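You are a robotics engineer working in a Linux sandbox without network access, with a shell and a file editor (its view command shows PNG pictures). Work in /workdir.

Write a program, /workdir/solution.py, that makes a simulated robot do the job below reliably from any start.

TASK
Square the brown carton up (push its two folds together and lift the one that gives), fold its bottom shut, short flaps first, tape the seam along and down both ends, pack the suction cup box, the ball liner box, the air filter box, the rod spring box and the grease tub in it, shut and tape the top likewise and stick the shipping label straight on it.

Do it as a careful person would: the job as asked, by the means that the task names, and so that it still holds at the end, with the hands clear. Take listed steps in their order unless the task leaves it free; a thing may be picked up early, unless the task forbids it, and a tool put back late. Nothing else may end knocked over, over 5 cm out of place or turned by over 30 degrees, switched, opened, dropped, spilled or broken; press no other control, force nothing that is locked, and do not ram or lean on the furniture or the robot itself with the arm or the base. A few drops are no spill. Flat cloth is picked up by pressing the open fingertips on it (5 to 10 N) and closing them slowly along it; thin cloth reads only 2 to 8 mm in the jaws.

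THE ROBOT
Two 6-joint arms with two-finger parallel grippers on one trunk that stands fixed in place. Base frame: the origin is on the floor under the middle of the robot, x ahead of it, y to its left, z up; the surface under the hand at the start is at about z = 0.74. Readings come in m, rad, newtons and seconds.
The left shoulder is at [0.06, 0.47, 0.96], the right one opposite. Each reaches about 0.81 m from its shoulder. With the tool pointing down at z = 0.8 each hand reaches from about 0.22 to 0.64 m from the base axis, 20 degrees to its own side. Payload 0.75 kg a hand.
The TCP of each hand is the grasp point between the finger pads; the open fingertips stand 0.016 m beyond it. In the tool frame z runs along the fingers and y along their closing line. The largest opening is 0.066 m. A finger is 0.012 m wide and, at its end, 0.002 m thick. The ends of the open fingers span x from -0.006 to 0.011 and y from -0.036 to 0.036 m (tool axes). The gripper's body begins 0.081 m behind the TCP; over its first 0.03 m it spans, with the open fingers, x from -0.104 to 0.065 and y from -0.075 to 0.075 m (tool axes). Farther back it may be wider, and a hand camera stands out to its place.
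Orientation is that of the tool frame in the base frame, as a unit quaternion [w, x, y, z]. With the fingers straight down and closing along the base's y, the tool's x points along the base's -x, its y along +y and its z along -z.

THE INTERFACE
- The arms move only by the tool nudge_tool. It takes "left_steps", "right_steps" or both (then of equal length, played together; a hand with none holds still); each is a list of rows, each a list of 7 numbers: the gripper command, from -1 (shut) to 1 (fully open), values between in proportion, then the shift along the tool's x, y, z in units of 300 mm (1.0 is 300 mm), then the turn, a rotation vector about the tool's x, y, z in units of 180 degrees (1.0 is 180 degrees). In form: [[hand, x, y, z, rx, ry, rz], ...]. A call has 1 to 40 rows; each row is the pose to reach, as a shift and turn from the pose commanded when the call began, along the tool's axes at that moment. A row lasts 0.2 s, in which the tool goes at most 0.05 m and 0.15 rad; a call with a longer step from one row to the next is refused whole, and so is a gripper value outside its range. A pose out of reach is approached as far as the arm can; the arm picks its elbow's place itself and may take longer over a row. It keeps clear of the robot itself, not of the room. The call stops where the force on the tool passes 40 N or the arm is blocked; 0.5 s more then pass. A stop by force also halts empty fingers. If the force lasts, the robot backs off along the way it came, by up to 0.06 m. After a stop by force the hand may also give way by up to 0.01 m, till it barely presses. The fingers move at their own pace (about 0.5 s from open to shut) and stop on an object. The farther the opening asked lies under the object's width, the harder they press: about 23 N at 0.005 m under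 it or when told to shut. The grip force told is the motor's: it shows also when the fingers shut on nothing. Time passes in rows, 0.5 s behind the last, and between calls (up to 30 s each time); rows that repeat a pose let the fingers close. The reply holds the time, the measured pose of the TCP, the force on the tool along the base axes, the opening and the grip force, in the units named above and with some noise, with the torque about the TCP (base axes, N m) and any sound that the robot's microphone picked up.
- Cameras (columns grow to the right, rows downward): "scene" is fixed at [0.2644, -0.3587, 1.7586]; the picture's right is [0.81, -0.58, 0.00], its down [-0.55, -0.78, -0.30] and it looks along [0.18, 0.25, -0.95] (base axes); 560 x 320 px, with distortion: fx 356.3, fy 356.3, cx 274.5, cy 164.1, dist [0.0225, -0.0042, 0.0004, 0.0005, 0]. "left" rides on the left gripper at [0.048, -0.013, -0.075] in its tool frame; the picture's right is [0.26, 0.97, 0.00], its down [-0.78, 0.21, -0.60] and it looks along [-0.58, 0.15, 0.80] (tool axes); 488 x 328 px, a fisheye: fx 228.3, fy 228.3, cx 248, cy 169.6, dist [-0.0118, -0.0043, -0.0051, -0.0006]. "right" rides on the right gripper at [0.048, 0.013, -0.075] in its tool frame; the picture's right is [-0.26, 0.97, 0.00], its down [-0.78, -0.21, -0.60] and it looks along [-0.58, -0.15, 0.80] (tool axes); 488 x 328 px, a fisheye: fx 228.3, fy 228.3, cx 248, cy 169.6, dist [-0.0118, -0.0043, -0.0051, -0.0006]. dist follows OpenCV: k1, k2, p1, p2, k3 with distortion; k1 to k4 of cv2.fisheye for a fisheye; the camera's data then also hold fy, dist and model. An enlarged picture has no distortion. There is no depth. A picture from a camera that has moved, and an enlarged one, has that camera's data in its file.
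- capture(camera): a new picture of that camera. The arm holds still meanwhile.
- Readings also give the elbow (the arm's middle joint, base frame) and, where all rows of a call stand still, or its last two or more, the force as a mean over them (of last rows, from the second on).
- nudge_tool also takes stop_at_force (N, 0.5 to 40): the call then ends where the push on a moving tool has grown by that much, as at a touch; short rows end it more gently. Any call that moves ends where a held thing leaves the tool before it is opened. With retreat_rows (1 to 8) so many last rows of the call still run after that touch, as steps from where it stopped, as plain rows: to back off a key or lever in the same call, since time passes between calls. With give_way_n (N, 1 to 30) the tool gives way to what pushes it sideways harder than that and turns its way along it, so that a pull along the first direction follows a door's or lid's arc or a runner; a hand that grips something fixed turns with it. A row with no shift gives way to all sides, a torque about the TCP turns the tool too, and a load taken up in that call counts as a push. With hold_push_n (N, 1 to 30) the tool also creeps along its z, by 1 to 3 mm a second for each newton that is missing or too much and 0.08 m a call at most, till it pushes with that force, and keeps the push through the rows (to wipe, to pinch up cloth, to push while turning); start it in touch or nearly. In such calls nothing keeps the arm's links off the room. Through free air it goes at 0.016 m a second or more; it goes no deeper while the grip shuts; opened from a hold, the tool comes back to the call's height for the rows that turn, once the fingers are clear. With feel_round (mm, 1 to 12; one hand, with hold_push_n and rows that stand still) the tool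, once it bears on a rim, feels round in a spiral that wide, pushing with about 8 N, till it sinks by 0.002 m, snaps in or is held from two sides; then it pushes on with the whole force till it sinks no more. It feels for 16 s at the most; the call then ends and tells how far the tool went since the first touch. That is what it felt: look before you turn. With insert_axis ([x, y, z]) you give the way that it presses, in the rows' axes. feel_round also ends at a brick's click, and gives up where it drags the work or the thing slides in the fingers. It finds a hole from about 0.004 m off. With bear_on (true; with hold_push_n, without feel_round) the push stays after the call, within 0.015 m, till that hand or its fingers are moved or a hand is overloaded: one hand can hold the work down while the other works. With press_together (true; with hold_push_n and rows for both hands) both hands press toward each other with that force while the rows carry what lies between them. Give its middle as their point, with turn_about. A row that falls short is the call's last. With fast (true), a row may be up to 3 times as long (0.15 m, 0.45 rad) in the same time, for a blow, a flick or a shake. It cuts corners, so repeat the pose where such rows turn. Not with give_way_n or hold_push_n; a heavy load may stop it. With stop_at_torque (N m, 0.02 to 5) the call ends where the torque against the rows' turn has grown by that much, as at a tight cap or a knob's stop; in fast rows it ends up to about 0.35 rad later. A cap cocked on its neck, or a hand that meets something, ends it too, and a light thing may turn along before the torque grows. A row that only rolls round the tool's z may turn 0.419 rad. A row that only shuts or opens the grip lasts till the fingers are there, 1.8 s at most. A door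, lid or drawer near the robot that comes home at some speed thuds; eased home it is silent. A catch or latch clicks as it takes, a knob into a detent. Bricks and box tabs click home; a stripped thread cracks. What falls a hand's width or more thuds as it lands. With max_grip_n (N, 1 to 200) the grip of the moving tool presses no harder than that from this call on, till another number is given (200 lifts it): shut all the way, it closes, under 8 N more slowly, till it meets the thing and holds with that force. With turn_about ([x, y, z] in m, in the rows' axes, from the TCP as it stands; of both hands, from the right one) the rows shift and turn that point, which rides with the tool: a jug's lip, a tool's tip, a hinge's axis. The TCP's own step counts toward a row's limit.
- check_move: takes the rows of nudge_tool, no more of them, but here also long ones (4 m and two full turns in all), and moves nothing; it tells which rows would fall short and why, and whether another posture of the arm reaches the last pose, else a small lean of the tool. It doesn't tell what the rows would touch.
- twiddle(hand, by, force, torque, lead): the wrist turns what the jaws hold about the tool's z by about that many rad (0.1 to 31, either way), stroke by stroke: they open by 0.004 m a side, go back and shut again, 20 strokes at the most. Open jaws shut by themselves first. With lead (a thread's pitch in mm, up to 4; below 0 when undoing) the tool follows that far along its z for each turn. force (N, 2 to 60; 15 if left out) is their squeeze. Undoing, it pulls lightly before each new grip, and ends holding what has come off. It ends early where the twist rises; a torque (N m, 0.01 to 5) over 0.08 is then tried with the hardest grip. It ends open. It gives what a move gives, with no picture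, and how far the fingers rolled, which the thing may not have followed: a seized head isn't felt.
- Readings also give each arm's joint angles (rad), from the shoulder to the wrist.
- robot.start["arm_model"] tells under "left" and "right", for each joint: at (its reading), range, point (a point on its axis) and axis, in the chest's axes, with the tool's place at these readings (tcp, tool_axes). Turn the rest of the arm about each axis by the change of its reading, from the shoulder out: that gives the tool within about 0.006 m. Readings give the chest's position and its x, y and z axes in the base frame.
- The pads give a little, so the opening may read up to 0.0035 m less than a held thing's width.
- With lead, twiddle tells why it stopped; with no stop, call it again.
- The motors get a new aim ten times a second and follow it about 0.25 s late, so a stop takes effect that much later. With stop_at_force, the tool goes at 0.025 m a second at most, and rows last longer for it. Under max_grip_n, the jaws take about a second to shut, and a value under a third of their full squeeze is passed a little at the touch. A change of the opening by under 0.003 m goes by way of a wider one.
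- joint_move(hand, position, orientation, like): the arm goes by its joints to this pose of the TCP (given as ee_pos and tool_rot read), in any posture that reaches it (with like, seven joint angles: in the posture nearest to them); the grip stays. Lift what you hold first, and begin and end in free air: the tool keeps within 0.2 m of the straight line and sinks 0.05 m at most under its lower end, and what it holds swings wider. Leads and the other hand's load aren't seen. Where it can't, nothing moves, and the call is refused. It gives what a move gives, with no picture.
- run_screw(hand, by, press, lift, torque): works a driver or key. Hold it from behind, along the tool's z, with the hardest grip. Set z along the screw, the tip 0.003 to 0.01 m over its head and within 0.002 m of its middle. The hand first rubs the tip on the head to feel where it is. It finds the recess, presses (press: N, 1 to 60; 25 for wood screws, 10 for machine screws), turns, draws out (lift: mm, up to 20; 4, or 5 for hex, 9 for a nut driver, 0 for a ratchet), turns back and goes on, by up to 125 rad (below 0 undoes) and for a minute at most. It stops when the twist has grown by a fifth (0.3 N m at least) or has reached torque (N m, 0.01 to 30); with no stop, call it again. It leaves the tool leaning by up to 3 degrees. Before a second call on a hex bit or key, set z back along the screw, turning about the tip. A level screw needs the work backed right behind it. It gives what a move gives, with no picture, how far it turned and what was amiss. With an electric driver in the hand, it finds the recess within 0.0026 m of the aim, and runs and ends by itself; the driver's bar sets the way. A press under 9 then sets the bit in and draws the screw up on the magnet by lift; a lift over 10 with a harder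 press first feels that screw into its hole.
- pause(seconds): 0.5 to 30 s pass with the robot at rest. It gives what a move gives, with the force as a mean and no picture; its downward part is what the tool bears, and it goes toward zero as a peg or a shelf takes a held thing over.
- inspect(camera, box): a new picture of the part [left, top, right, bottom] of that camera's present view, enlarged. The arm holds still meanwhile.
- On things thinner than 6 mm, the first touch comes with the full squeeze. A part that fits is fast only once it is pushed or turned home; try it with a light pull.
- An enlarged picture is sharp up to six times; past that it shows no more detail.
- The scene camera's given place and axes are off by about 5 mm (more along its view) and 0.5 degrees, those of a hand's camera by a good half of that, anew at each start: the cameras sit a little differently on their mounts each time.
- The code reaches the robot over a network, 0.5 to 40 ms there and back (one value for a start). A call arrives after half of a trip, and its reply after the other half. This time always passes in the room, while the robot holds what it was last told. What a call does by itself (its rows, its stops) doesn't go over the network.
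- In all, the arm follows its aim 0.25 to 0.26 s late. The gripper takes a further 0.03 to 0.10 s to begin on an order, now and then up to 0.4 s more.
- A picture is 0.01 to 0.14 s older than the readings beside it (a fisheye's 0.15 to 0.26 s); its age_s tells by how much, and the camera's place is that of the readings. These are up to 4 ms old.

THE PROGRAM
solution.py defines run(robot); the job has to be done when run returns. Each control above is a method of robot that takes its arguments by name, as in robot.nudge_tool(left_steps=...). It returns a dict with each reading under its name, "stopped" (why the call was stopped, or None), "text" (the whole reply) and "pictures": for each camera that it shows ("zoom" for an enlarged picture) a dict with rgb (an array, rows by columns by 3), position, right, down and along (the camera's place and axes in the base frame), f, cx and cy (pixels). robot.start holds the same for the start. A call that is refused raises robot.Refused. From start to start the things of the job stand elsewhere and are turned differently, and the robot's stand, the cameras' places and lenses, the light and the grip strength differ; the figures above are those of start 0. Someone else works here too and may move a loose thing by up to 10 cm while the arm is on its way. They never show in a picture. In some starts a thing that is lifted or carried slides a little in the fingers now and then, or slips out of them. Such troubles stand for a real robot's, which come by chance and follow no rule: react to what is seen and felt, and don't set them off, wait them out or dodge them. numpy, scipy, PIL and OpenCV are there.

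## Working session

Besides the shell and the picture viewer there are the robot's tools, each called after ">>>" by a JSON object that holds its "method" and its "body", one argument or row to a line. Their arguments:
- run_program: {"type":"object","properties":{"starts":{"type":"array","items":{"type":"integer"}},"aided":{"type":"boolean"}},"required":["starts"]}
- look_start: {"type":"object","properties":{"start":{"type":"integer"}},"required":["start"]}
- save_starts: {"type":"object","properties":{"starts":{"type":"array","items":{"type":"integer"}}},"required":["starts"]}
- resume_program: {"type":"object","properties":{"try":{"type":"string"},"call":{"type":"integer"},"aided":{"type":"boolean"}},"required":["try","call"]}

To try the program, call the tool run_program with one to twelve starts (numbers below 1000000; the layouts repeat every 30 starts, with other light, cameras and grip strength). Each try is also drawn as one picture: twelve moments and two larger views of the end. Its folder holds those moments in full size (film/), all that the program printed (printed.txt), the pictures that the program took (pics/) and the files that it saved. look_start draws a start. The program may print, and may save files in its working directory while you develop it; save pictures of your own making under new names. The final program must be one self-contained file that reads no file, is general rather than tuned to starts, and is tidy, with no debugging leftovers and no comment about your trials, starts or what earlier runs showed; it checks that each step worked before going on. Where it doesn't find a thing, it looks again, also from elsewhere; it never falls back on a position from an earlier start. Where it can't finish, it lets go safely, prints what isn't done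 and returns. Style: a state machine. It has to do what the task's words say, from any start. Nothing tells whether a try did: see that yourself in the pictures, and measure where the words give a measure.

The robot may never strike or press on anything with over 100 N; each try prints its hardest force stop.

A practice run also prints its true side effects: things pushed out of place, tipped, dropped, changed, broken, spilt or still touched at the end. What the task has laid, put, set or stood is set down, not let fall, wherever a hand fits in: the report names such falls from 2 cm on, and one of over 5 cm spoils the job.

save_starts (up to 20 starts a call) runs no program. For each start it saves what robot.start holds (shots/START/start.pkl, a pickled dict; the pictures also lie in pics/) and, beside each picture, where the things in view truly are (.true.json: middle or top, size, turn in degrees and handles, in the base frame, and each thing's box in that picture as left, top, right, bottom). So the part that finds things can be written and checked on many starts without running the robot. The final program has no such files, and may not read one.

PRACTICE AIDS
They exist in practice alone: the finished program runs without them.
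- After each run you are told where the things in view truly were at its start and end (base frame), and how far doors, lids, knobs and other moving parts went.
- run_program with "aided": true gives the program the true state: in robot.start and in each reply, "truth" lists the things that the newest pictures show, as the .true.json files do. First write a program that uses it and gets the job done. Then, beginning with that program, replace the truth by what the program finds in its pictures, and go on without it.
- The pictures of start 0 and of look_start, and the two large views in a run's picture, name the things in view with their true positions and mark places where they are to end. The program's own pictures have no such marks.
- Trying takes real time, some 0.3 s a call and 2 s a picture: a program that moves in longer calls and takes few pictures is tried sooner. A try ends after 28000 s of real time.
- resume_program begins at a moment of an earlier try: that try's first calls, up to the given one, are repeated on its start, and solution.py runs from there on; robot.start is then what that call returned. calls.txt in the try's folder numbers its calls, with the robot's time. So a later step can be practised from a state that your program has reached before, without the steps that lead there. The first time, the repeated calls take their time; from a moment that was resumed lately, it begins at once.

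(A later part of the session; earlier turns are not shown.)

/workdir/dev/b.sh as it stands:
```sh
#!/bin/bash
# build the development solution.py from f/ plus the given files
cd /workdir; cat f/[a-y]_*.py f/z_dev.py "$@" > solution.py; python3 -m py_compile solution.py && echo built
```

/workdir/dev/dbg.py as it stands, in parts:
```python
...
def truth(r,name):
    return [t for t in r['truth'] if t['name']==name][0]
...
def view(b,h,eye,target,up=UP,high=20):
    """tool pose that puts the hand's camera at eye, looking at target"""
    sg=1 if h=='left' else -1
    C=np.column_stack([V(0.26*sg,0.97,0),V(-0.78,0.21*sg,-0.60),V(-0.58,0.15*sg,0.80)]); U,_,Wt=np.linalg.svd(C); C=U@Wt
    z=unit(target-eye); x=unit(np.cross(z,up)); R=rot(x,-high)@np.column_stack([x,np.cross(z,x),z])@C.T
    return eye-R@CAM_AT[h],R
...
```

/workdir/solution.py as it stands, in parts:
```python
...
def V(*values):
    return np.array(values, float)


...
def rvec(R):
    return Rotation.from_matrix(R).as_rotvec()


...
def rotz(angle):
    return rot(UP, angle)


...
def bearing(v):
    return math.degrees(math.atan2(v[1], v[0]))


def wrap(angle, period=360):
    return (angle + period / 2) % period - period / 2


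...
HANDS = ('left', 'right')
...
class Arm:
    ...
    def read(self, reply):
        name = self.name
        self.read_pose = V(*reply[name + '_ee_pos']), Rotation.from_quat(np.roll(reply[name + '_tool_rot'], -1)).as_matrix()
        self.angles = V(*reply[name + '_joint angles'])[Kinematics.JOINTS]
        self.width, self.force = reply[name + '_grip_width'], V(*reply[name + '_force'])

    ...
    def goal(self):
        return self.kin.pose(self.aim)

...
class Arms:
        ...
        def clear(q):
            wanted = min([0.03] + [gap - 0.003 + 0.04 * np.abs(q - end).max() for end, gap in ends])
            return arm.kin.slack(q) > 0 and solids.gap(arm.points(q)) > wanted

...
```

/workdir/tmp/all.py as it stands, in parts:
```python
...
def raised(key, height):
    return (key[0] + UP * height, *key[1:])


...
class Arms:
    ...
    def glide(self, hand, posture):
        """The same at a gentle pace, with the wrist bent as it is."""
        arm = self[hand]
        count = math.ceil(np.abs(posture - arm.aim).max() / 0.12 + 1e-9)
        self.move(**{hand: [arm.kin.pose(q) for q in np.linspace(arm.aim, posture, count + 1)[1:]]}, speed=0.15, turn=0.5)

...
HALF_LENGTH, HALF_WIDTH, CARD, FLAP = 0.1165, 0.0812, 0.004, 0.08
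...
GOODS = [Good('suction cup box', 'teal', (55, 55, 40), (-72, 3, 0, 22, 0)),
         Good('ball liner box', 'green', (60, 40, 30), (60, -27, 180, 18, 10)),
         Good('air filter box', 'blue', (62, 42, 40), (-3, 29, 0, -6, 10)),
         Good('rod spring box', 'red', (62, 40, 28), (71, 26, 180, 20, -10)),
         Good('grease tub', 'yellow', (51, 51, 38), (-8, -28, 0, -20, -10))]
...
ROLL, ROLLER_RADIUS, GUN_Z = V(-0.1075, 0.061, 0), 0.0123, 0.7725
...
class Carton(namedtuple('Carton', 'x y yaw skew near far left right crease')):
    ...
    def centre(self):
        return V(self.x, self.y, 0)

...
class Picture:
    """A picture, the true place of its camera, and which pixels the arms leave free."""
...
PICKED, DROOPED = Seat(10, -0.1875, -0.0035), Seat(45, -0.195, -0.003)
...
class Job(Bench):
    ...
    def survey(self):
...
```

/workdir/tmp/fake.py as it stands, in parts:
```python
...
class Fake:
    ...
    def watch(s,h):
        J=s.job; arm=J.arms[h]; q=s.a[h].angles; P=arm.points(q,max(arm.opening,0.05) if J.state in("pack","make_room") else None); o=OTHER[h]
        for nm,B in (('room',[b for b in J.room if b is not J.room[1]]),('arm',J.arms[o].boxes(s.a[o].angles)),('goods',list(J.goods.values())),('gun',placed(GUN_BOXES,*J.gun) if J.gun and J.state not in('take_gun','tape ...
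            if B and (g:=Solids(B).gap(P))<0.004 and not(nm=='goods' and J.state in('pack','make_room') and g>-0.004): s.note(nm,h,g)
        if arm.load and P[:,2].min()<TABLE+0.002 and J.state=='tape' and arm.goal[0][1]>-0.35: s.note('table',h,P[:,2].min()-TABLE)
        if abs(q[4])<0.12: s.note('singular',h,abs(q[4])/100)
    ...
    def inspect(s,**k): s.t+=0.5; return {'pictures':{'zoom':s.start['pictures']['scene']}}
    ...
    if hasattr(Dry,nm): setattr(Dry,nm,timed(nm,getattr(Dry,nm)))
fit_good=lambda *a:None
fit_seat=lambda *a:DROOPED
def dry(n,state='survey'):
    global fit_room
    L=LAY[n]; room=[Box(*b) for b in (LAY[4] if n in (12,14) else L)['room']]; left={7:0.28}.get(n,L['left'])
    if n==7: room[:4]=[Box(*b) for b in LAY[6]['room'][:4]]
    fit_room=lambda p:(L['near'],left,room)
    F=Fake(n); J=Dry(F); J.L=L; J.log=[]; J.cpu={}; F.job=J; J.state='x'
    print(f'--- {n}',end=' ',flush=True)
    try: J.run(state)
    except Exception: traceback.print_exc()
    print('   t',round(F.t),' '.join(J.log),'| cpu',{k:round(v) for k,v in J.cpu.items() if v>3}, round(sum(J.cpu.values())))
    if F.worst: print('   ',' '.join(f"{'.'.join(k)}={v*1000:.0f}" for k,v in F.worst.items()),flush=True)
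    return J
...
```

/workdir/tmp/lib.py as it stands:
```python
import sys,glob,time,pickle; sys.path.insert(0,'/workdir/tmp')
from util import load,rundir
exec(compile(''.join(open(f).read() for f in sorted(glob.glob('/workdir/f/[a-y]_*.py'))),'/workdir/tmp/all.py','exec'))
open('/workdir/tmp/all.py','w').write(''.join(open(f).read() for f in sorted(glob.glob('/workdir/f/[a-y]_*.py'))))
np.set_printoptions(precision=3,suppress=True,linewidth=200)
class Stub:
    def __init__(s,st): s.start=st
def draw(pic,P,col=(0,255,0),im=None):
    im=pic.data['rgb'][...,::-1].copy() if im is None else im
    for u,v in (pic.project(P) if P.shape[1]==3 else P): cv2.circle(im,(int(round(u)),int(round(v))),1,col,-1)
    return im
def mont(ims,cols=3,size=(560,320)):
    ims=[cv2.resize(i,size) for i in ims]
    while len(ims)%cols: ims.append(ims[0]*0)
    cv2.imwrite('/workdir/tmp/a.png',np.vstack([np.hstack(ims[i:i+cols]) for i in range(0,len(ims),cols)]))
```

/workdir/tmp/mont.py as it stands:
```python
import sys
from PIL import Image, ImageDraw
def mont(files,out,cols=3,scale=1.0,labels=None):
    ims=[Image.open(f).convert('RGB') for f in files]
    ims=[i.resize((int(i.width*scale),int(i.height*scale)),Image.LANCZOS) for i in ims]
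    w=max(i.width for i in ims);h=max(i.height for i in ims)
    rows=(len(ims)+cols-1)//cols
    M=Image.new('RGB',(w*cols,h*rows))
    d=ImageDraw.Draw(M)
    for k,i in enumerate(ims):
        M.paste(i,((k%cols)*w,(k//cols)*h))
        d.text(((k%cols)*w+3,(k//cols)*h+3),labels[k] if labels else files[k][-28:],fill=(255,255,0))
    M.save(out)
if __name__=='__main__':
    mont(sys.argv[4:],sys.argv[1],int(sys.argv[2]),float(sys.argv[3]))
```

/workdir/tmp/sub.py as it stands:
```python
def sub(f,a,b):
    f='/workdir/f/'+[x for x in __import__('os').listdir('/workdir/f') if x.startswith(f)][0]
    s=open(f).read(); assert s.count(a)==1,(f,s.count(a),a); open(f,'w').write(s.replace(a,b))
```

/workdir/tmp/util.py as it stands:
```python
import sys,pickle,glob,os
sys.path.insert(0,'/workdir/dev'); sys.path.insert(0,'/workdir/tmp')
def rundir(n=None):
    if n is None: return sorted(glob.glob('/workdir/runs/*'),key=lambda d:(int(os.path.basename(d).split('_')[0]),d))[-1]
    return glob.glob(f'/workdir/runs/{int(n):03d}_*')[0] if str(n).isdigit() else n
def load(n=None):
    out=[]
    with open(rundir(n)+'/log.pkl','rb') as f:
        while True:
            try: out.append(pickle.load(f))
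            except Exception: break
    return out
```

```bash
cd /workdir; ls runs/062_start9 runs/062_start9/* | head -40; python3 - <<'E'
import sys; sys.path.insert(0,'tmp')
from util import load
L=load('/workdir/runs/062_start9')
import json
for t in L[0][2]['truth'] if isinstance(L[0][2]['truth'],list) else []: print(t)
print(type(L[0][2]['truth']))
for n,k,r in L[1:4]: print(n, r.get('truth') and len(r['truth']), r['text'][:300] if n!='x' else '')
E
head -5 runs/062_start9/calls.txt; cat dev/ck*.py 2>/dev/null | head -5; cat tmp/o.sh tmp/z.sh
```

```text
runs/062_start9/calls.txt
runs/062_start9/film.png
runs/062_start9/log.pkl
runs/062_start9/out.txt
runs/062_start9/printed.txt
runs/062_start9/solution.py

runs/062_start9:
calls.txt
film
film.png
log.pkl
out.txt
pics
printed.txt
solution.py

runs/062_start9/film:
00_0s.png
01_5s.png
02_17s.png
03_29s.png
04_69s.png
05_111s.png
06_145s.png
07_221s.png
08_246s.png
09_275s.png
10_308s.png
11_325s.png

runs/062_start9/pics:
000_left.json
000_left.png
000_right.json
000_right.png
000_scene.json
000_scene.png
005_scene.json
005_scene.png
{'name': 'suction cup box', 'centre': [0.324, 0.103, 0.76], 'size': [0.055, 0.055, 0.04], 'yaw': -176.0, 'tilt': 0, 'foot_top_z': [0.74, 0.78]}
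{'name': 'brown carton inside', 'top': [0.365, -0.095, 0.823], 'size': [0.218, 0.148], 'yaw': -90.0}
{'name': 'ball liner box', 'centre': [0.295, 0.19, 0.755], 'size': [0.04, 0.06, 0.03], 'yaw': -90.0, 'tilt': 0, 'foot_top_z': [0.74, 0.77]}
{'name': 'air filter box', 'centre': [0.44, 0.096, 0.76], 'size': [0.042, 0.062, 0.04], 'yaw': 127.0, 'tilt': 0, 'foot_top_z': [0.74, 0.78]}
{'name': 'rod spring box', 'centre': [0.471, 0.218, 0.754], 'size': [0.04, 0.062, 0.028], 'yaw': 67.0, 'tilt': 0, 'foot_top_z': [0.74, 0.768]}
{'name': 'grease tub', 'centre': [0.386, 0.185, 0.759], 'size': [0.051, 0.051, 0.038], 'yaw': -86.0, 'tilt': 0, 'foot_top_z': [0.74, 0.778]}
{'name': 'shipping label', 'centre': [0.59, 0.14, 0.815], 'size': [0.076, 0.114, 0.0], 'yaw': -90.0, 'tilt': 0, 'foot_top_z': [0.814, 0.816]}
{'name': 'brown carton front bottom flap', 'centre': [0.319, -0.095, 0.742], 'handles': [[0.286, -0.058, 0.742]], 'moves': 'turns', 'axis': [0.0, 1.0, 0.0], 'pivot': [0.359, -0.095, 0.742], 'now': 0.0, 'shut_open': [90.0, 0.0]}
{'name': 'brown carton left bottom flap', 'centre': [0.323, -0.06, 0.748], 'handles': [[0.29, -0.086, 0.749]], 'moves': 'turns', 'axis': [0.0, -1.0, 0.03], 'pivot': [0.363, -0.06, 0.748], 'now': 0.0, 'shut_open': [90.0, 0.0]}
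{'name': 'brown carton back bottom flap', 'centre': [0.319, -0.255, 0.751], 'handles': [[0.286, -0.292, 0.751]], 'moves': 'turns', 'axis': [0.0, -1.0, 0.0], 'pivot': [0.359, -0.255, 0.751], 'now': 0.0, 'shut_open': [90.0, 0.0]}
{'name': 'brown carton left wall', 'centre': [0.41, -0.06, 0.748], 'moves': 'turns', 'axis': [-1.0, 0.0, 0.0], 'pivot': [0.41, -0.14, 0.749], 'now': 2.0, 'shut_open': [90.0, 0.0]}
{'name': 'brown carton back wall', 'centre': [0.41, -0.255, 0.751], 'moves': 'turns', 'axis': [-1.0, 0.0, 0.0], 'pivot': [0.41, -0.37, 0.749], 'now': 178.0, 'shut_open': [90.0, 0.0]}
{'name': 'brown carton left top flap', 'centre': [0.497, -0.06, 0.748], 'handles': [[0.53, -0.06, 0.748]], 'moves': 'turns', 'axis': [0.0, 1.0, -0.03], 'pivot': [0.457, -0.06, 0.748], 'now': 0.0, 'shut_open': [90.0, 0.0]}
{'name': 'brown carton front top flap', 'centre': [0.501, -0.095, 0.742], 'handles': [[0.534, -0.095, 0.742]], 'moves': 'turns', 'axis': [0.0, -1.0, 0.0], 'pivot': [0.461, -0.095, 0.742], 'now': 0.0, 'shut_open': [90.0, 0.0]}
{'name': 'brown carton back top flap', 'centre': [0.501, -0.255, 0.751], 'handles': [[0.534, -0.255, 0.751]], 'moves': 'turns', 'axis': [0.0, 1.0, 0.0], 'pivot': [0.461, -0.255, 0.751], 'now': 0.0, 'shut_open': [90.0, 0.0]}
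{'name': 'folded teal t-shirt', 'centre': [0.386, 0.41, 0.791], 'size': [0.189, 0.229, 0.021], 'yaw': -90.0, 'tilt': 0, 'foot_top_z': [0.779, 0.804]}
<class 'list'>
joint_move 16 clock: 1.7
left_ee_pos: [0.3851, 0.4351, 1.0387]
left_tool_rot: [-0.003, -0.173, 0.985, 0.003]
left_force: [5.1, -1.1, 0.9]
left_torque: [-0.06, 0.03, 0.09]
left_grip_width: 0.066
left_grasp_force: 0.0
left_joint angles: [0.11, -0.098, 0.0, 1.756, -0.003, 1.494, 0.456]
left_elbow: [0.09, 0.4671, 1.2
joint_move 16 clock: 3.3
left_ee_pos: [0.2504, 0.6207, 1.0007]
left_tool_rot: [0.001, -0.341, 0.94, 0.002]
left_force: [2.8, 1.6, 1.6]
left_torque: [-0.03, 0.03, 0.12]
left_grip_width: 0.066
left_grasp_force: 0.1
left_joint angles: [-0.665, -0.365, 0.0, 2.14, -0.003, 1.363, 0.031]
left_elbow: [0.02, 0.438, 1.2619
joint_move 13 clock: 5.2
left_ee_pos: [0.2501, 0.6205, 1.0007]
left_tool_rot: [0.001, -0.341, 0.94, 0.002]
left_force: [3.6, 1.2, 0.2]
left_torque: [0.02, -0.02, 0.09]
left_grip_width: 0.066
left_grasp_force: 0.0
left_joint angles: [-0.667, -0.367, 0.0, 2.142, -0.003, 1.363, 0.03]
left_elbow: [0.019, 0.4379, 1.26
1 1.7 s joint_move
2 3.3 s joint_move
3 5.2 s joint_move
4 5.2 s capture
5 5.2 s inspect
#!/bin/bash
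cd /workdir; d=$(ls -dt runs/*|head -1); cut -c1-${1:-170} $d/out.txt
#!/bin/bash
# montage of the last run's pictures: z.sh pattern cols scale
cd /workdir; d=$(ls -dt runs/*|head -1); rm -f tmp/a.png; python3 tmp/mont.py tmp/a.png ${2:-3} ${3:-1.0} $(ls $d/pics/*.png | grep -v 000_ | tail -${4:-12} | grep -E "${1:-zoom}")
```

```bash
cd /workdir; cat tmp/tr.py; grep -ln "fit_carton" tmp/*.py; grep -n "def true_carton" -A22 -r tmp/*.py dev/*.py | head -60; cat tmp/o1.txt tmp/o2.txt
```

```text
import json
def things(s):
    g={}
    for c in ('scene','left','right'):
        d=json.load(open(f'/workdir/shots/{s}/pics/000_{c}.true.json'))
        d=d if isinstance(d,list) else d.get('things',d)
        for t in d: g.setdefault(t['name'],t)
    return g
if __name__=='__main__':
  for s in range(30):
    g=things(s)
    def f(n):
        t=g.get(n)
        if not t: return '     -      '
        p=t.get('centre') or t.get('top')
        return f"{p[0]*100:3.0f},{p[1]*100:3.0f},{t.get('yaw',0):4.0f}"
    print(f'{s:2d}',' |'.join(f(n) for n in ('brown carton inside','suction cup box','ball liner box','air filter box','rod spring box','grease tub','shipping label')), [f(n) for n in g if 'gun' in n])
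tmp/all.py
tmp/vis1.py
--- 0 --- 15 
```

```bash
cd /workdir; cat tmp/vis1.py | head -50; python3 - <<'E'
import sys; sys.path.insert(0,'tmp')
from util import load
L=load(59)
for n,k,r in L[::-1]:
    if r.get('truth') and any('carton' in t['name'] for t in r['truth']):
        for t in r['truth']:
            if 'carton' in t['name'] or 'tape' in t['name'] or 'label' in t['name']: print(t)
        break
E
cat runs/059*/printed.txt | tail -30; ps aux | grep fake | head
```

```text
from lib import *
CT,CS=rmat(np.radians([0.35,-0.37,-0.38])),V(-5.8,-0.8,-15.4)/1000
ims=[]
for run,crease,pre,step in ((30,0.922,'bottom',2),(32,0.922,'bottom',3),(39,0.922,'bottom',4),(54,0.846,'top',3),(56,0.846,'top',4),(57,0.846,'top',6)):
    L=load(run); A=Arms(Stub(pickle.load(open('/workdir/shots/9/start.pkl','rb')))); cnt=0
    A.left.offsets=np.radians([-1.1,-0.1,0.2,2.7,1.4,-0.6]); A.right.offsets=np.radians([-0.4,0.1,-0.3,0.8,1.4,-1.5])
    for i,(n,k,r) in enumerate(L):
        if 'left_ee_pos' in r: A.left.read(r); A.right.read(r)
        if n!='inspect' or k['camera']!='scene': continue
        th={t['name'][13:]:t for t in r['truth'] if t['name'].startswith('brown carton ')}
        if 'inside' not in th or th['inside'].get('tilt',0) not in (0,1,179,180) or 'top' not in th['inside']: continue
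        w=[t for nme,t in th.items() if nme.endswith('wall')]
        if not w or abs(w[0]['centre'][2]-(crease-0.053))>0.006: continue
        cnt+=1
        if cnt%step: continue
        pic=Picture(r['pictures']['zoom'],CT,CS,[b for h in HANDS for b in A[h].boxes(A[h].angles+A[h].offsets)])
        c=th['inside']['top']; yaw=th['inside']['yaw']%180; fl={nme.split()[0]:t['now'] for nme,t in th.items() if nme.endswith(pre+' flap')}
        rng=np.random.default_rng(i); sh=np.mean([v for k2,v in fl.items() if k2 in('left','right')] or [0]); lo=np.mean([v for k2,v in fl.items() if k2 in('front','back')] or [0])
        g=Carton(c[0]+rng.normal(0,0.01),c[1]+rng.normal(0,0.01),yaw+rng.normal(0,4),0,sh,sh,lo,lo,crease); t0=time.time()
        f=fit_carton(pic,g,{s:(getattr(g,s)-25,getattr(g,s)+25) for s in SIDES})
        print(run,i,f and (np.round([(f.x-c[0])*1000,(f.y-c[1])*1000,f.yaw-yaw,f.skew],1),np.round(f[4:8]),round(float(refine(pic,f,lambda c:box_lines(c.boxes(),pic.eye),np.zeros(9))[1]),2)),{k2[0]:round(v) for k2,v in fl.items()},round(w[0]['now']),round(time.time()-t0,1))
        if f: ims.append(draw(pic,box_lines(f.boxes(),pic.eye)[0]))
mont(ims[::max(1,len(ims)//9)][:9])
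{'name': 'brown carton', 'centre': [0.422, -0.025, 0.792], 'size': [0.23, 0.101, 0.004], 'yaw': -76.0, 'tilt': 90, 'foot_top_z': [0.742, 0.843]}
{'name': 'shipping label', 'centre': [0.59, 0.14, 0.815], 'size': [0.076, 0.114, 0.0], 'yaw': -90.0, 'tilt': 0, 'foot_top_z': [0.814, 0.816]}
{'name': 'brown carton left wall', 'centre': [0.313, 0.071, 0.792], 'moves': 'turns', 'axis': [0.0, 0.0, -1.0], 'pivot': [0.235, 0.053, 0.793], 'now': 91.9, 'shut_open': [90.0, 0.0]}
{'name': 'brown carton left top flap', 'centre': [0.322, 0.032, 0.839], 'handles': [[0.328, 0.0, 0.84]], 'moves': 'turns', 'axis': [0.98, 0.21, 0.0], 'pivot': [0.313, 0.071, 0.839], 'now': 89.8, 'shut_open': [90.0, 0.0]}
{'name': 'red tape gun', 'centre': [0.431, -0.499, 0.769], 'size': [0.307, 0.125, 0.058], 'yaw': 20.0, 'tilt': 0, 'foot_top_z': [0.74, 0.798], 'handles': [[0.349, -0.547, 0.769]]}
{'name': 'brown carton right top flap', 'centre': [0.361, -0.116, 0.839], 'handles': [[0.355, -0.084, 0.84]], 'moves': 'turns', 'axis': [-0.98, -0.21, 0.0], 'pivot': [0.37, -0.155, 0.839], 'now': 89.8, 'shut_open': [90.0, 0.0]}
{'name': 'brown carton right wall', 'centre': [0.37, -0.155, 0.792], 'moves': 'turns', 'axis': [0.0, 0.0, -1.0], 'pivot': [0.448, -0.137, 0.792], 'now': 91.9, 'shut_open': [90.0, 0.0]}
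{'name': 'brown carton front top flap', 'centre': [0.382, -0.035, 0.843], 'handles': [[0.351, -0.043, 0.843]], 'moves': 'turns', 'axis': [0.24, -0.97, 0.0], 'pivot': [0.422, -0.025, 0.843], 'now': 90.0, 'shut_open': [90.0, 0.0]}
{'name': 'brown carton back top flap', 'centre': [0.301, -0.049, 0.844], 'handles': [[0.332, -0.042, 0.845]], 'moves': 'turns', 'axis': [-0.24, 0.97, 0.0], 'pivot': [0.261, -0.059, 0.843], 'now': 88.8, 'shut_open': [90.0, 0.0]}
agent     8965  0.0  0.0   7696  3220 ?        S    08:13   0:00 timeout 560 python3 fake.py 0 1 2 3 4 5 6 7 8 9 10 11 12 13 14
agent     8967  0.0  0.0   7696  3192 ?        S    08:13   0:00 timeout 560 python3 fake.py 15 16 17 18 19 20 21 22 23 24 25 26 27 28 29
agent     9032  0.0  0.0   4320  2632 ?        S    08:14   0:00 grep fake
```

```bash
cd /workdir; cat > f/z_dev.py <<'E'


# ---------------------------------------------------------------- development only
import pickle, os, sys, glob, builtins, time, base64, zlib, traceback
np.set_printoptions(precision=3, suppress=True, linewidth=200)
CK = None
STOP = None
LIMIT = 2400
class Rec:
    def __init__(s, robot):
        s._r = robot; s.start = robot.start; s.Refused = robot.Refused; s.n = 0; s.last = robot.start; s.truth = {}
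        s.f = open('log.pkl', 'wb'); pickle.dump(('start', {}, robot.start), s.f); s.f.flush()
    def __getattr__(s, name):
        def call(**k):
            r = getattr(s._r, name)(**k)
            s.n += 1
            if 'clock' in r: s.last = r
            if name in ('inspect', 'capture'): s.truth = {t['name']: t for t in r.get('truth') or []}
            keep = dict(r)
            if name not in ('inspect', 'capture'): keep.pop('pictures', None); keep.pop('truth', None)
            pickle.dump((name, k, keep), s.f); s.f.flush()
            return r
        return call
def quiet(limit=2100):
    import threading
    sys.stdout = open('out.txt', 'w', buffering=1)
    def bark(): print('WATCHDOG'); os._exit(1)
    t = threading.Timer(limit, bark); t.daemon = True; t.start()
def enc(x):
    if isinstance(x, tuple) and hasattr(x, '_fields'): return ('@', type(x).__name__, [enc(v) for v in x])
    if isinstance(x, dict): return ('@', 'dict', [(enc(k), enc(v)) for k, v in x.items()])
    if isinstance(x, (list, tuple)): return type(x)(enc(v) for v in x)
    return x
def dec(x):
    if isinstance(x, tuple) and len(x) == 3 and isinstance(x[0], str) and x[0] == '@':
        if x[1] == 'dict': return {dec(k): dec(v) for k, v in x[2]}
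        if x[1] == 'Good': return [g for g in GOODS if g.name == x[2][0]][0]
        return globals()[x[1]](*[dec(v) for v in x[2]])
    if isinstance(x, (list, tuple)): return type(x)(dec(v) for v in x)
    return x
def mm(v): return '(' + ' '.join(f'{1000 * a:.0f}' for a in v) + ')'
def true_carton(T):
    th = {n[13:]: t for n, t in T.items() if n.startswith('brown carton ')}
    flaps = ' '.join(f"{n.split()[0][0]}{n.split()[1][0]}{t['now']:.0f}" for n, t in th.items() if 'now' in t)
    c = yaw = None
    if 'inside' in th: c, yaw = V(*th['inside']['top']), th['inside']['yaw'] % 180
    for end in ('top', 'bottom'):
        for a, b, d in (('front', 'back', 90), ('left', 'right', 0)):
            if c is None and f'{a} {end} flap' in th and f'{b} {end} flap' in th:
                p, q = V(*th[f'{a} {end} flap']['pivot']), V(*th[f'{b} {end} flap']['pivot'])
                c, yaw = (p + q) / 2, (bearing(th[f'{a} {end} flap']['axis']) + 90 - d) % 180
    return c, yaw, flaps
class DevArms(Arms):
    def note(s, what, hands, n):
        print(f'  {s.robot.n} {what}', ' | '.join(f'{h[0].upper()} {mm(s[h].tip)} lag{mm(s[h].lag)} F{s[h].force.round().astype(int)} w{s[h].width * 1000:.0f}' for h in hands), *s.heard[n:])
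    def move(s, speed=0.12, turn=0.6, hold=0, **ways):
        n = len(s.heard)
        try: super().move(speed, turn, hold, **ways)
        finally: s.note('m', ways, n)
    def swing(s, hand, posture):
        n = len(s.heard)
        try: super().swing(hand, posture)
        finally: s.note('s', [hand], n)
class Dev(Job):
    def __init__(s, robot, ck):
        if not ck:
            globals()['Arms'], old = DevArms, Arms
            super().__init__(robot); globals()['Arms'] = old
            s.first = {k: robot.start[k] for k in robot.start if k not in ('pictures', 'truth', 'text')}
            s.first['pictures'] = {'scene': dict(robot.start['pictures']['scene'], rgb=robot.start['pictures']['scene']['rgb'] * 0)}
            return
        now, robot.start = robot.start, ck['first']
        super().__init__.__func__ and None
        s.arms = DevArms(robot); robot.start = now; robot.n = ck['n']
        s.__dict__.update(dec(ck['job'])); s.first = ck['first']
        s.view = Picture(s.first['pictures']['scene'], *s.camera); s.shots = []
        for h in HANDS: s.arms[h].__dict__.update(dec(ck[h]))
        for k, v in getattr(Dev, 'DEFAULTS', {}).items(): s.__dict__.setdefault(k, v)
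    def save(s, state):
        ck = dict(first=s.first, n=s.arms.robot.n, state=state, job=enc({k: v for k, v in s.__dict__.items() if k not in ('arms', 'view', 'shots', 'first')}),
                  **{h: enc({k: v for k, v in s.arms[h].__dict__.items() if k != 'kin'}) for h in HANDS})
        open(f'ck_{s.arms.robot.n}.bin', 'wb').write(zlib.compress(pickle.dumps(ck)))
    def seek(s, name, *a, **k):
        t0 = time.process_time(); n0 = s.arms.robot.n
        f = super().seek(name, *a, **k); T = s.arms.robot.truth; say = ''
        if name == 'carton':
            c, yaw, flaps = true_carton(T)
            say = f'{mm(f[:2])} yaw {f.yaw:.0f} skew {f.skew:.0f} flaps {np.round(f[4:8])}' + (f' ERR {mm(f.centre[:2] - c[:2])} {wrap(f.yaw - yaw, 180):.1f}' if c is not None else '') + ' true ' + flaps
        elif name in ('flat carton', 'opened carton'):
            c, yaw, flaps = true_carton(T); w = T.get('brown carton'); say = f'{mm(f[:2])} yaw {f.yaw:.1f} angle {f.angle:.0f}'
            if w: say += f" ERR {mm((f.fold + f.along * (CARD / 2 + HALF_LENGTH) - w['centre'])[:2])} {wrap(f.yaw - w['yaw'], 180):.1f}"
            elif c is not None: say += f' ERR~ {wrap(f.yaw - yaw, 180):.1f}'
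            say += ' true ' + flaps
        elif name == 'tape gun':
            t = T.get('red tape gun'); roll = f[0] + f[1] @ ROLL; say = f'{mm(roll)} yaw {bearing(f[1][:, 0]):.1f}'
            if t: say += f" ERR {mm((roll - t['centre'] - rotz(t['yaw']) @ V(0.0345, 0.0077, 0))[:2])} {wrap(bearing(f[1][:, 0]) - t['yaw'], 180):.1f} tilt {t['tilt']}"
        else:
            t = T.get('shipping label' if name == 'label' else name); say = f'{mm(f.centre)} yaw {bearing(f.axes[:, 0]):.0f}'
            if t: say += f" ERR {mm(f.centre - t['centre'])} {wrap(bearing(f.axes[:, 0]) - t['yaw'], 90):.0f} tilt {t['tilt']}"
        print(f'  {s.arms.robot.n} SEE {name} {say} q {QUAL[-1] if QUAL else 0:.2f} cpu {time.process_time() - t0:.1f}'); QUAL.clear()
        return f
    def find_goods(s):
        super().find_goods(); T = s.arms.robot.truth
        print(f'  {s.arms.robot.n} SEE goods', ' '.join(f"{g.tint}{mm(b.centre[:2])}" + (f"E{mm((b.centre - T[g.name]['centre'])[:2])}" if g.name in T else '') for g, b in s.goods.items()))
    def learn(s, *a):
        m = super().learn(*a)
        print(f'  LEARN {m * 1000:.2f} cam', np.degrees(rvec(s.camera[0])).round(2), mm(s.camera[1]), *[np.degrees(s.arms[h].offsets).round(1) for h in HANDS]); return m
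    def has_moved(s, *a):
        m = super().has_moved(*a); print(f'  {s.arms.robot.n} has_moved', m); return m
    def shift(s, good, hand, grasp, goal):
        print('  SHIFT', good.name, hand, grasp, mm(goal.centre)); super().shift(good, hand, grasp, goal)
    def measure_seat(s):
        super().measure_seat(); print('  SEAT', s.seat, s.arms.robot.truth.get('red tape gun'))
QUAL = []
_refine = refine
def refine(*a, **k):
    r = _refine(*a, **k); QUAL.append(float(r[1])); QUAL.sort(); return r
def staged(name, f):
    def g(s):
        r = s.arms.robot
        print(f'== {r.n} {name} t={r.last.get("clock", 0):.0f} cpu={time.process_time():.0f}'); s.save(name)
        if STOP and STOP(s, name): return 'done'
        return f(s)
    return g
def run(robot):
    cv2.setNumThreads(1); quiet(LIMIT)
    for nm in [n for n, f in vars(Job).items() if n in STATES]: setattr(Dev, nm, staged(nm, getattr(Dev, nm)))
    ck = CK and pickle.loads(zlib.decompress(base64.b64decode(CK)))
    try:
        job = Dev(Rec(robot), ck)
        job.run(*([START or ck['state']] if ck else []))
        print(f'== {job.arms.robot.n} end t={job.arms.robot.last.get("clock", 0):.0f} cpu={time.process_time():.0f}')
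        job.arms.robot.inspect(camera='scene', box=[0, 0, *job.view.size.astype(int).tolist()])
        print('TRUE', true_carton(job.arms.robot.truth))
    except Exception: traceback.print_exc(file=sys.stdout)
START = None
STATES = 'survey show_fingers touch_table make_room slide_flat square_up stand_up fold_short fold_long take_gun tape turn_over spread pack gather take_label lay_label'.split()
E
cat > tmp/ck.py <<'E'
"""ck.py RUN_START CALL [python lines] -> builds solution.py to resume"""
import sys,glob,base64,os
d=glob.glob(f'/workdir/runs/{sys.argv[1]}')[0]
open('/workdir/dev/ck.py','w').write(f"CK = {base64.b64encode(open(f'{d}/ck_{sys.argv[2]}.bin','rb').read())!r}\n"+'\n'.join(sys.argv[3:])+'\n')
os.system('/workdir/dev/b.sh dev/ck.py')
E
cat > tmp/st.sh <<'E'
#!/bin/bash
# st.sh RUN : the states and troubles of each start of a run
for d in /workdir/runs/$1_*; do echo "# $(basename $d): $(grep -E '^== ' $d/out.txt | awk '{printf "%s:%s ", $2, $3}' | sed 's/survey.*touch_table//; s/make_room/room/g; s/slide_flat/sl/g; s/fold_//g') $(grep -E '^== ' $d/out.txt | tail -1 | cut -d' ' -f4-)"; grep -vE '^(==|  |TRUE)' $d/out.txt | cut -c1-${2:-170} | uniq | head -${3:-12}; done
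E
chmod +x tmp/st.sh; dev/b.sh; sleep 200; cat tmp/o1.txt tmp/o2.txt | cut -c1-330
```

```text
built
--- 0 make_room: the goods are still in the way
Not done: the job stopped at "make_room" on the carton's bottom.
   t 297 blue:l0/0 blue:l0/0 blue:l0/0 blue:l0/0 blue:l0/0 blue:l0/0 blue:l0/0 blue:l0/0 blue:l0/0 blue:l0/0 | cpu {'make_room': 16} 19
--- 1 make_room: the goods are still in the way
Not done: the job stopped at "make_room" on the carton's bottom.
   t 367 blue:l-15/0 blue:l-15/0 blue:l-15/0 blue:l-15/0 blue:l-15/0 blue:l-15/0 blue:l-15/0 blue:l-15/0 blue:l-15/0 blue:l-15/0 | cpu {'show_fingers': 3, 'make_room': 27} 31
--- 2 make_room: the goods are still in the way
Not done: the job stopped at "make_room" on the carton's bottom.
   t 332 teal:r-30/0 teal:r-30/0 teal:r-30/0 teal:r-30/0 teal:r-30/0 teal:r-30/0 teal:r-30/0 teal:r-30/0 teal:r-30/0 teal:r-30/0 | cpu {'make_room': 16} 20
--- 3 make_room: the goods are still in the way
Not done: the job stopped at "make_room" on the carton's bottom.
   t 337 blue:r-42/0 red:r30/0 yellow:r-30/0 blue:r-42/0 red:r30/0 yellow:r-30/0 blue:r-42/0 red:r30/0 yellow:r-30/0 blue:r-42/0 | cpu {'make_room': 14} 17
    make_room.room.r=0 make_room.goods.r=-7
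--- 4 make_room: the goods are still in the way
Not done: the job stopped at "make_room" on the carton's bottom.
   t 348 red:l-15/0 yellow:r-30/0 red:l-15/0 yellow:r-30/0 red:l-15/0 yellow:r-30/0 red:l-15/0 yellow:r-30/0 red:l-15/0 yellow:r-30/0 | cpu {'make_room': 22} 26
    make_room.goods.r=-7
--- 5 make_room: the goods are still in the way
Not done: the job stopped at "make_room" on the carton's bottom.
   t 345 teal:l0/0 yellow:r-30/0 yellow:r-30/0 yellow:r-30/0 yellow:r-30/0 yellow:r-30/0 yellow:r-30/0 yellow:r-30/0 yellow:r-30/0 yellow:r-30/0 | cpu {'make_room': 18} 21
    make_room.goods.r=-7
--- 6 make_room: the goods are still in the way
Not done: the job stopped at "make_room" on the carton's bottom.
   t 396 blue:r15/12 red:l15/0 blue:r15/12 red:l15/0 blue:r15/12 red:l15/0 blue:r15/12 red:l15/0 blue:r15/12 red:l15/0 | cpu {'make_room': 17} 20
--- 7 make_room: the goods are still in the way
Not done: the job stopped at "make_room" on the carton's bottom.
   t 320 blue:l15/22 yellow:l0/0 blue:l15/22 yellow:l0/0 blue:l15/22 yellow:l0/0 blue:l15/22 yellow:l0/0 blue:l15/22 yellow:l0/0 | cpu {'make_room': 34} 38
    make_room.goods.l=-7
--- 8 make_room: there is no way to move the rod spring box
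Not done: the job stopped at "make_room" on the carton's bottom.
   t 81  | cpu {} 4
--- 9 tape: the tape gun is not to be seen in the hand
Not done: the job stopped at "tape" on the carton's top.
   t 886 slide[-2 -2]15 teal:l0/0 green:l0/0 blue:l-15/0 red:l0/0 yellow:l0/0 | cpu {'tape': 4, 'pack': 9} 25
    packT.goods.l=-7 packT.goods.r=-7 fold_longT.room.l=0
--- 10 take_gun: the right hand cannot reach [ 0.635 -0.462  1.027]
Not done: the job stopped at "take_gun" on the carton's bottom.
   t 298  | cpu {} 7
--- 11 tape: the tape gun is not to be seen in the hand
Not done: the job stopped at "tape" on the carton's bottom.
   t 293 slide[-12   0]0 | cpu {} 10
--- 12 make_room: the goods are still in the way
Not done: the job stopped at "make_room" on the carton's bottom.
   t 395 green:r30/0 blue:l-15/0 red:l0/0 green:r30/0 blue:l-15/0 red:l0/0 green:r30/0 blue:l-15/0 red:l0/0 green:r30/0 | cpu {'make_room': 19} 22
--- 13 --- 15 make_room: the goods are still in the way
Not done: the job stopped at "make_room" on the carton's bottom.
   t 304 blue:l0/0 blue:l0/0 blue:l0/0 blue:l0/0 blue:l0/0 blue:l0/0 blue:l0/0 blue:l0/0 blue:l0/0 blue:l0/0 | cpu {'make_room': 16} 20
--- 16 make_room: there is no place to open the carton
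Not done: the job stopped at "make_room" on the carton's bottom.
   t 84  | cpu {'make_room': 5} 9
--- 17 tape: the tape gun is not to be seen in the hand
Not done: the job stopped at "tape" on the carton's bottom.
   t 334 slide[-10   0]-5 | cpu {} 11
    stand_up.unreach.r=-1
--- 18 make_room: there is no way to move the suction cup box
Not done: the job stopped at "make_room" on the carton's bottom.
   t 107  | cpu {'show_fingers': 3} 6
--- 19 tape: the tape gun is not to be seen in the hand
Not done: the job stopped at "tape" on the carton's bottom.
   t 317 slide[-4  0]0 | cpu {} 10
--- 20 tape: the work is out of the right hand's reach
Not done: the job stopped at "tape" on the carton's bottom.
   t 292 slide[-8 -1]-10 | cpu {} 10
    square_up.goods.l=1
--- 21 tape: the tape gun is not to be seen in the hand
Not done: the job stopped at "tape" on the carton's bottom.
   t 327 slide[-8  3]-15 | cpu {} 11
    stand_up.unreach.r=-1
--- 22 make_room: the goods are still in the way
Not done: the job stopped at "make_room" on the carton's bottom.
   t 336 teal:l0/0 teal:l0/0 teal:l0/0 teal:l0/0 teal:l0/0 teal:l0/0 teal:l0/0 teal:l0/0 teal:l0/0 teal:l0/0 | cpu {'make_room': 39} 43
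--- 23 make_room: there is no way to move the suction cup box
Not done: the job stopped at "make_room" on the carton's bottom.
   t 87  | cpu {} 5
--- 24 make_room: there is no place to open the carton
Not done: the job stopped at "make_room" on the carton's bottom.
   t 65  | cpu {'make_room': 4} 6
--- 25 make_room: the goods are still in the way
Not done: the job stopped at "make_room" on the carton's bottom.
   t 331 blue:l0/0 yellow:l-30/0 blue:l0/0 yellow:l-30/0 blue:l0/0 yellow:l-30/0 blue:l0/0 yellow:l-30/0 blue:l0/0 yellow:l-30/0 | cpu {'make_room': 23} 27
    make_room.goods.l=-7
--- 26 make_room: the goods are still in the way
Not done: the job stopped at "make_room" on the carton's bottom.
   t 302 teal:l0/0 blue:l-15/0 yellow:r-42/0 teal:l0/0 blue:l-15/0 yellow:r-42/0 teal:l0/0 blue:l-15/0 yellow:r-42/0 teal:l0/0 | cpu {'make_room': 29} 31
    make_room.goods.r=-6
--- 27 make_room: the goods are still in the way
Not done: the job stopped at "make_room" on the carton's bottom.
   t 338 red:l0/0 red:l0/0 red:l0/0 red:l0/0 red:l0/0 red:l0/0 red:l0/0 red:l0/0 red:l0/0 red:l0/0 | cpu {'make_room': 27} 29
--- 28 make_room: there is no way to move the rod spring box
Not done: the job stopped at "make_room" on the carton's bottom.
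   t 90 teal:l0/0 | cpu {'make_room': 5} 8
--- 29 make_room: the goods are still in the way
Not done: the job stopped at "make_room" on the carton's bottom.
   t 312 blue:l0/0 blue:l0/0 blue:l0/0 blue:l0/0 blue:l0/0 blue:l0/0 blue:l0/0 blue:l0/0 blue:l0/0 blue:l0/0 | cpu {'make_room': 16} 19
```

```bash
cd /workdir/tmp; pkill -f fake.py; cat > p1.py <<'E'
from sub import sub
sub('g_','''        self.arms.move(0.1, right=raised(lift[-1], 0.1))
''','''        self.arms.glide('right', arm.aim - V(0, 0.2, 0, 0, 0, 0))
''')
E
python3 p1.py; python3 - <<'E'
s=open('fake.py').read()
s=s.replace("fit_good=lambda *a:None\nfit_seat=lambda *a:DROOPED","import lib\nlib.fit_good=lambda *a:None\nlib.fit_seat=lambda *a:DROOPED").replace("    global fit_room\n","").replace("    fit_room=lambda p:","    lib.fit_room=lambda p:")
s=s.replace("not(nm=='goods' and J.state in('pack','make_room') and g>-0.004)","not(nm=='goods' and J.state in('pack','make_room') and g>-0.008)")
open('fake.py','w').write(s)
E
cd ..; dev/b.sh; cd tmp; (timeout 1500 python3 fake.py $(seq 0 29) > o1.txt 2>&1 &)
```

```text
built
```

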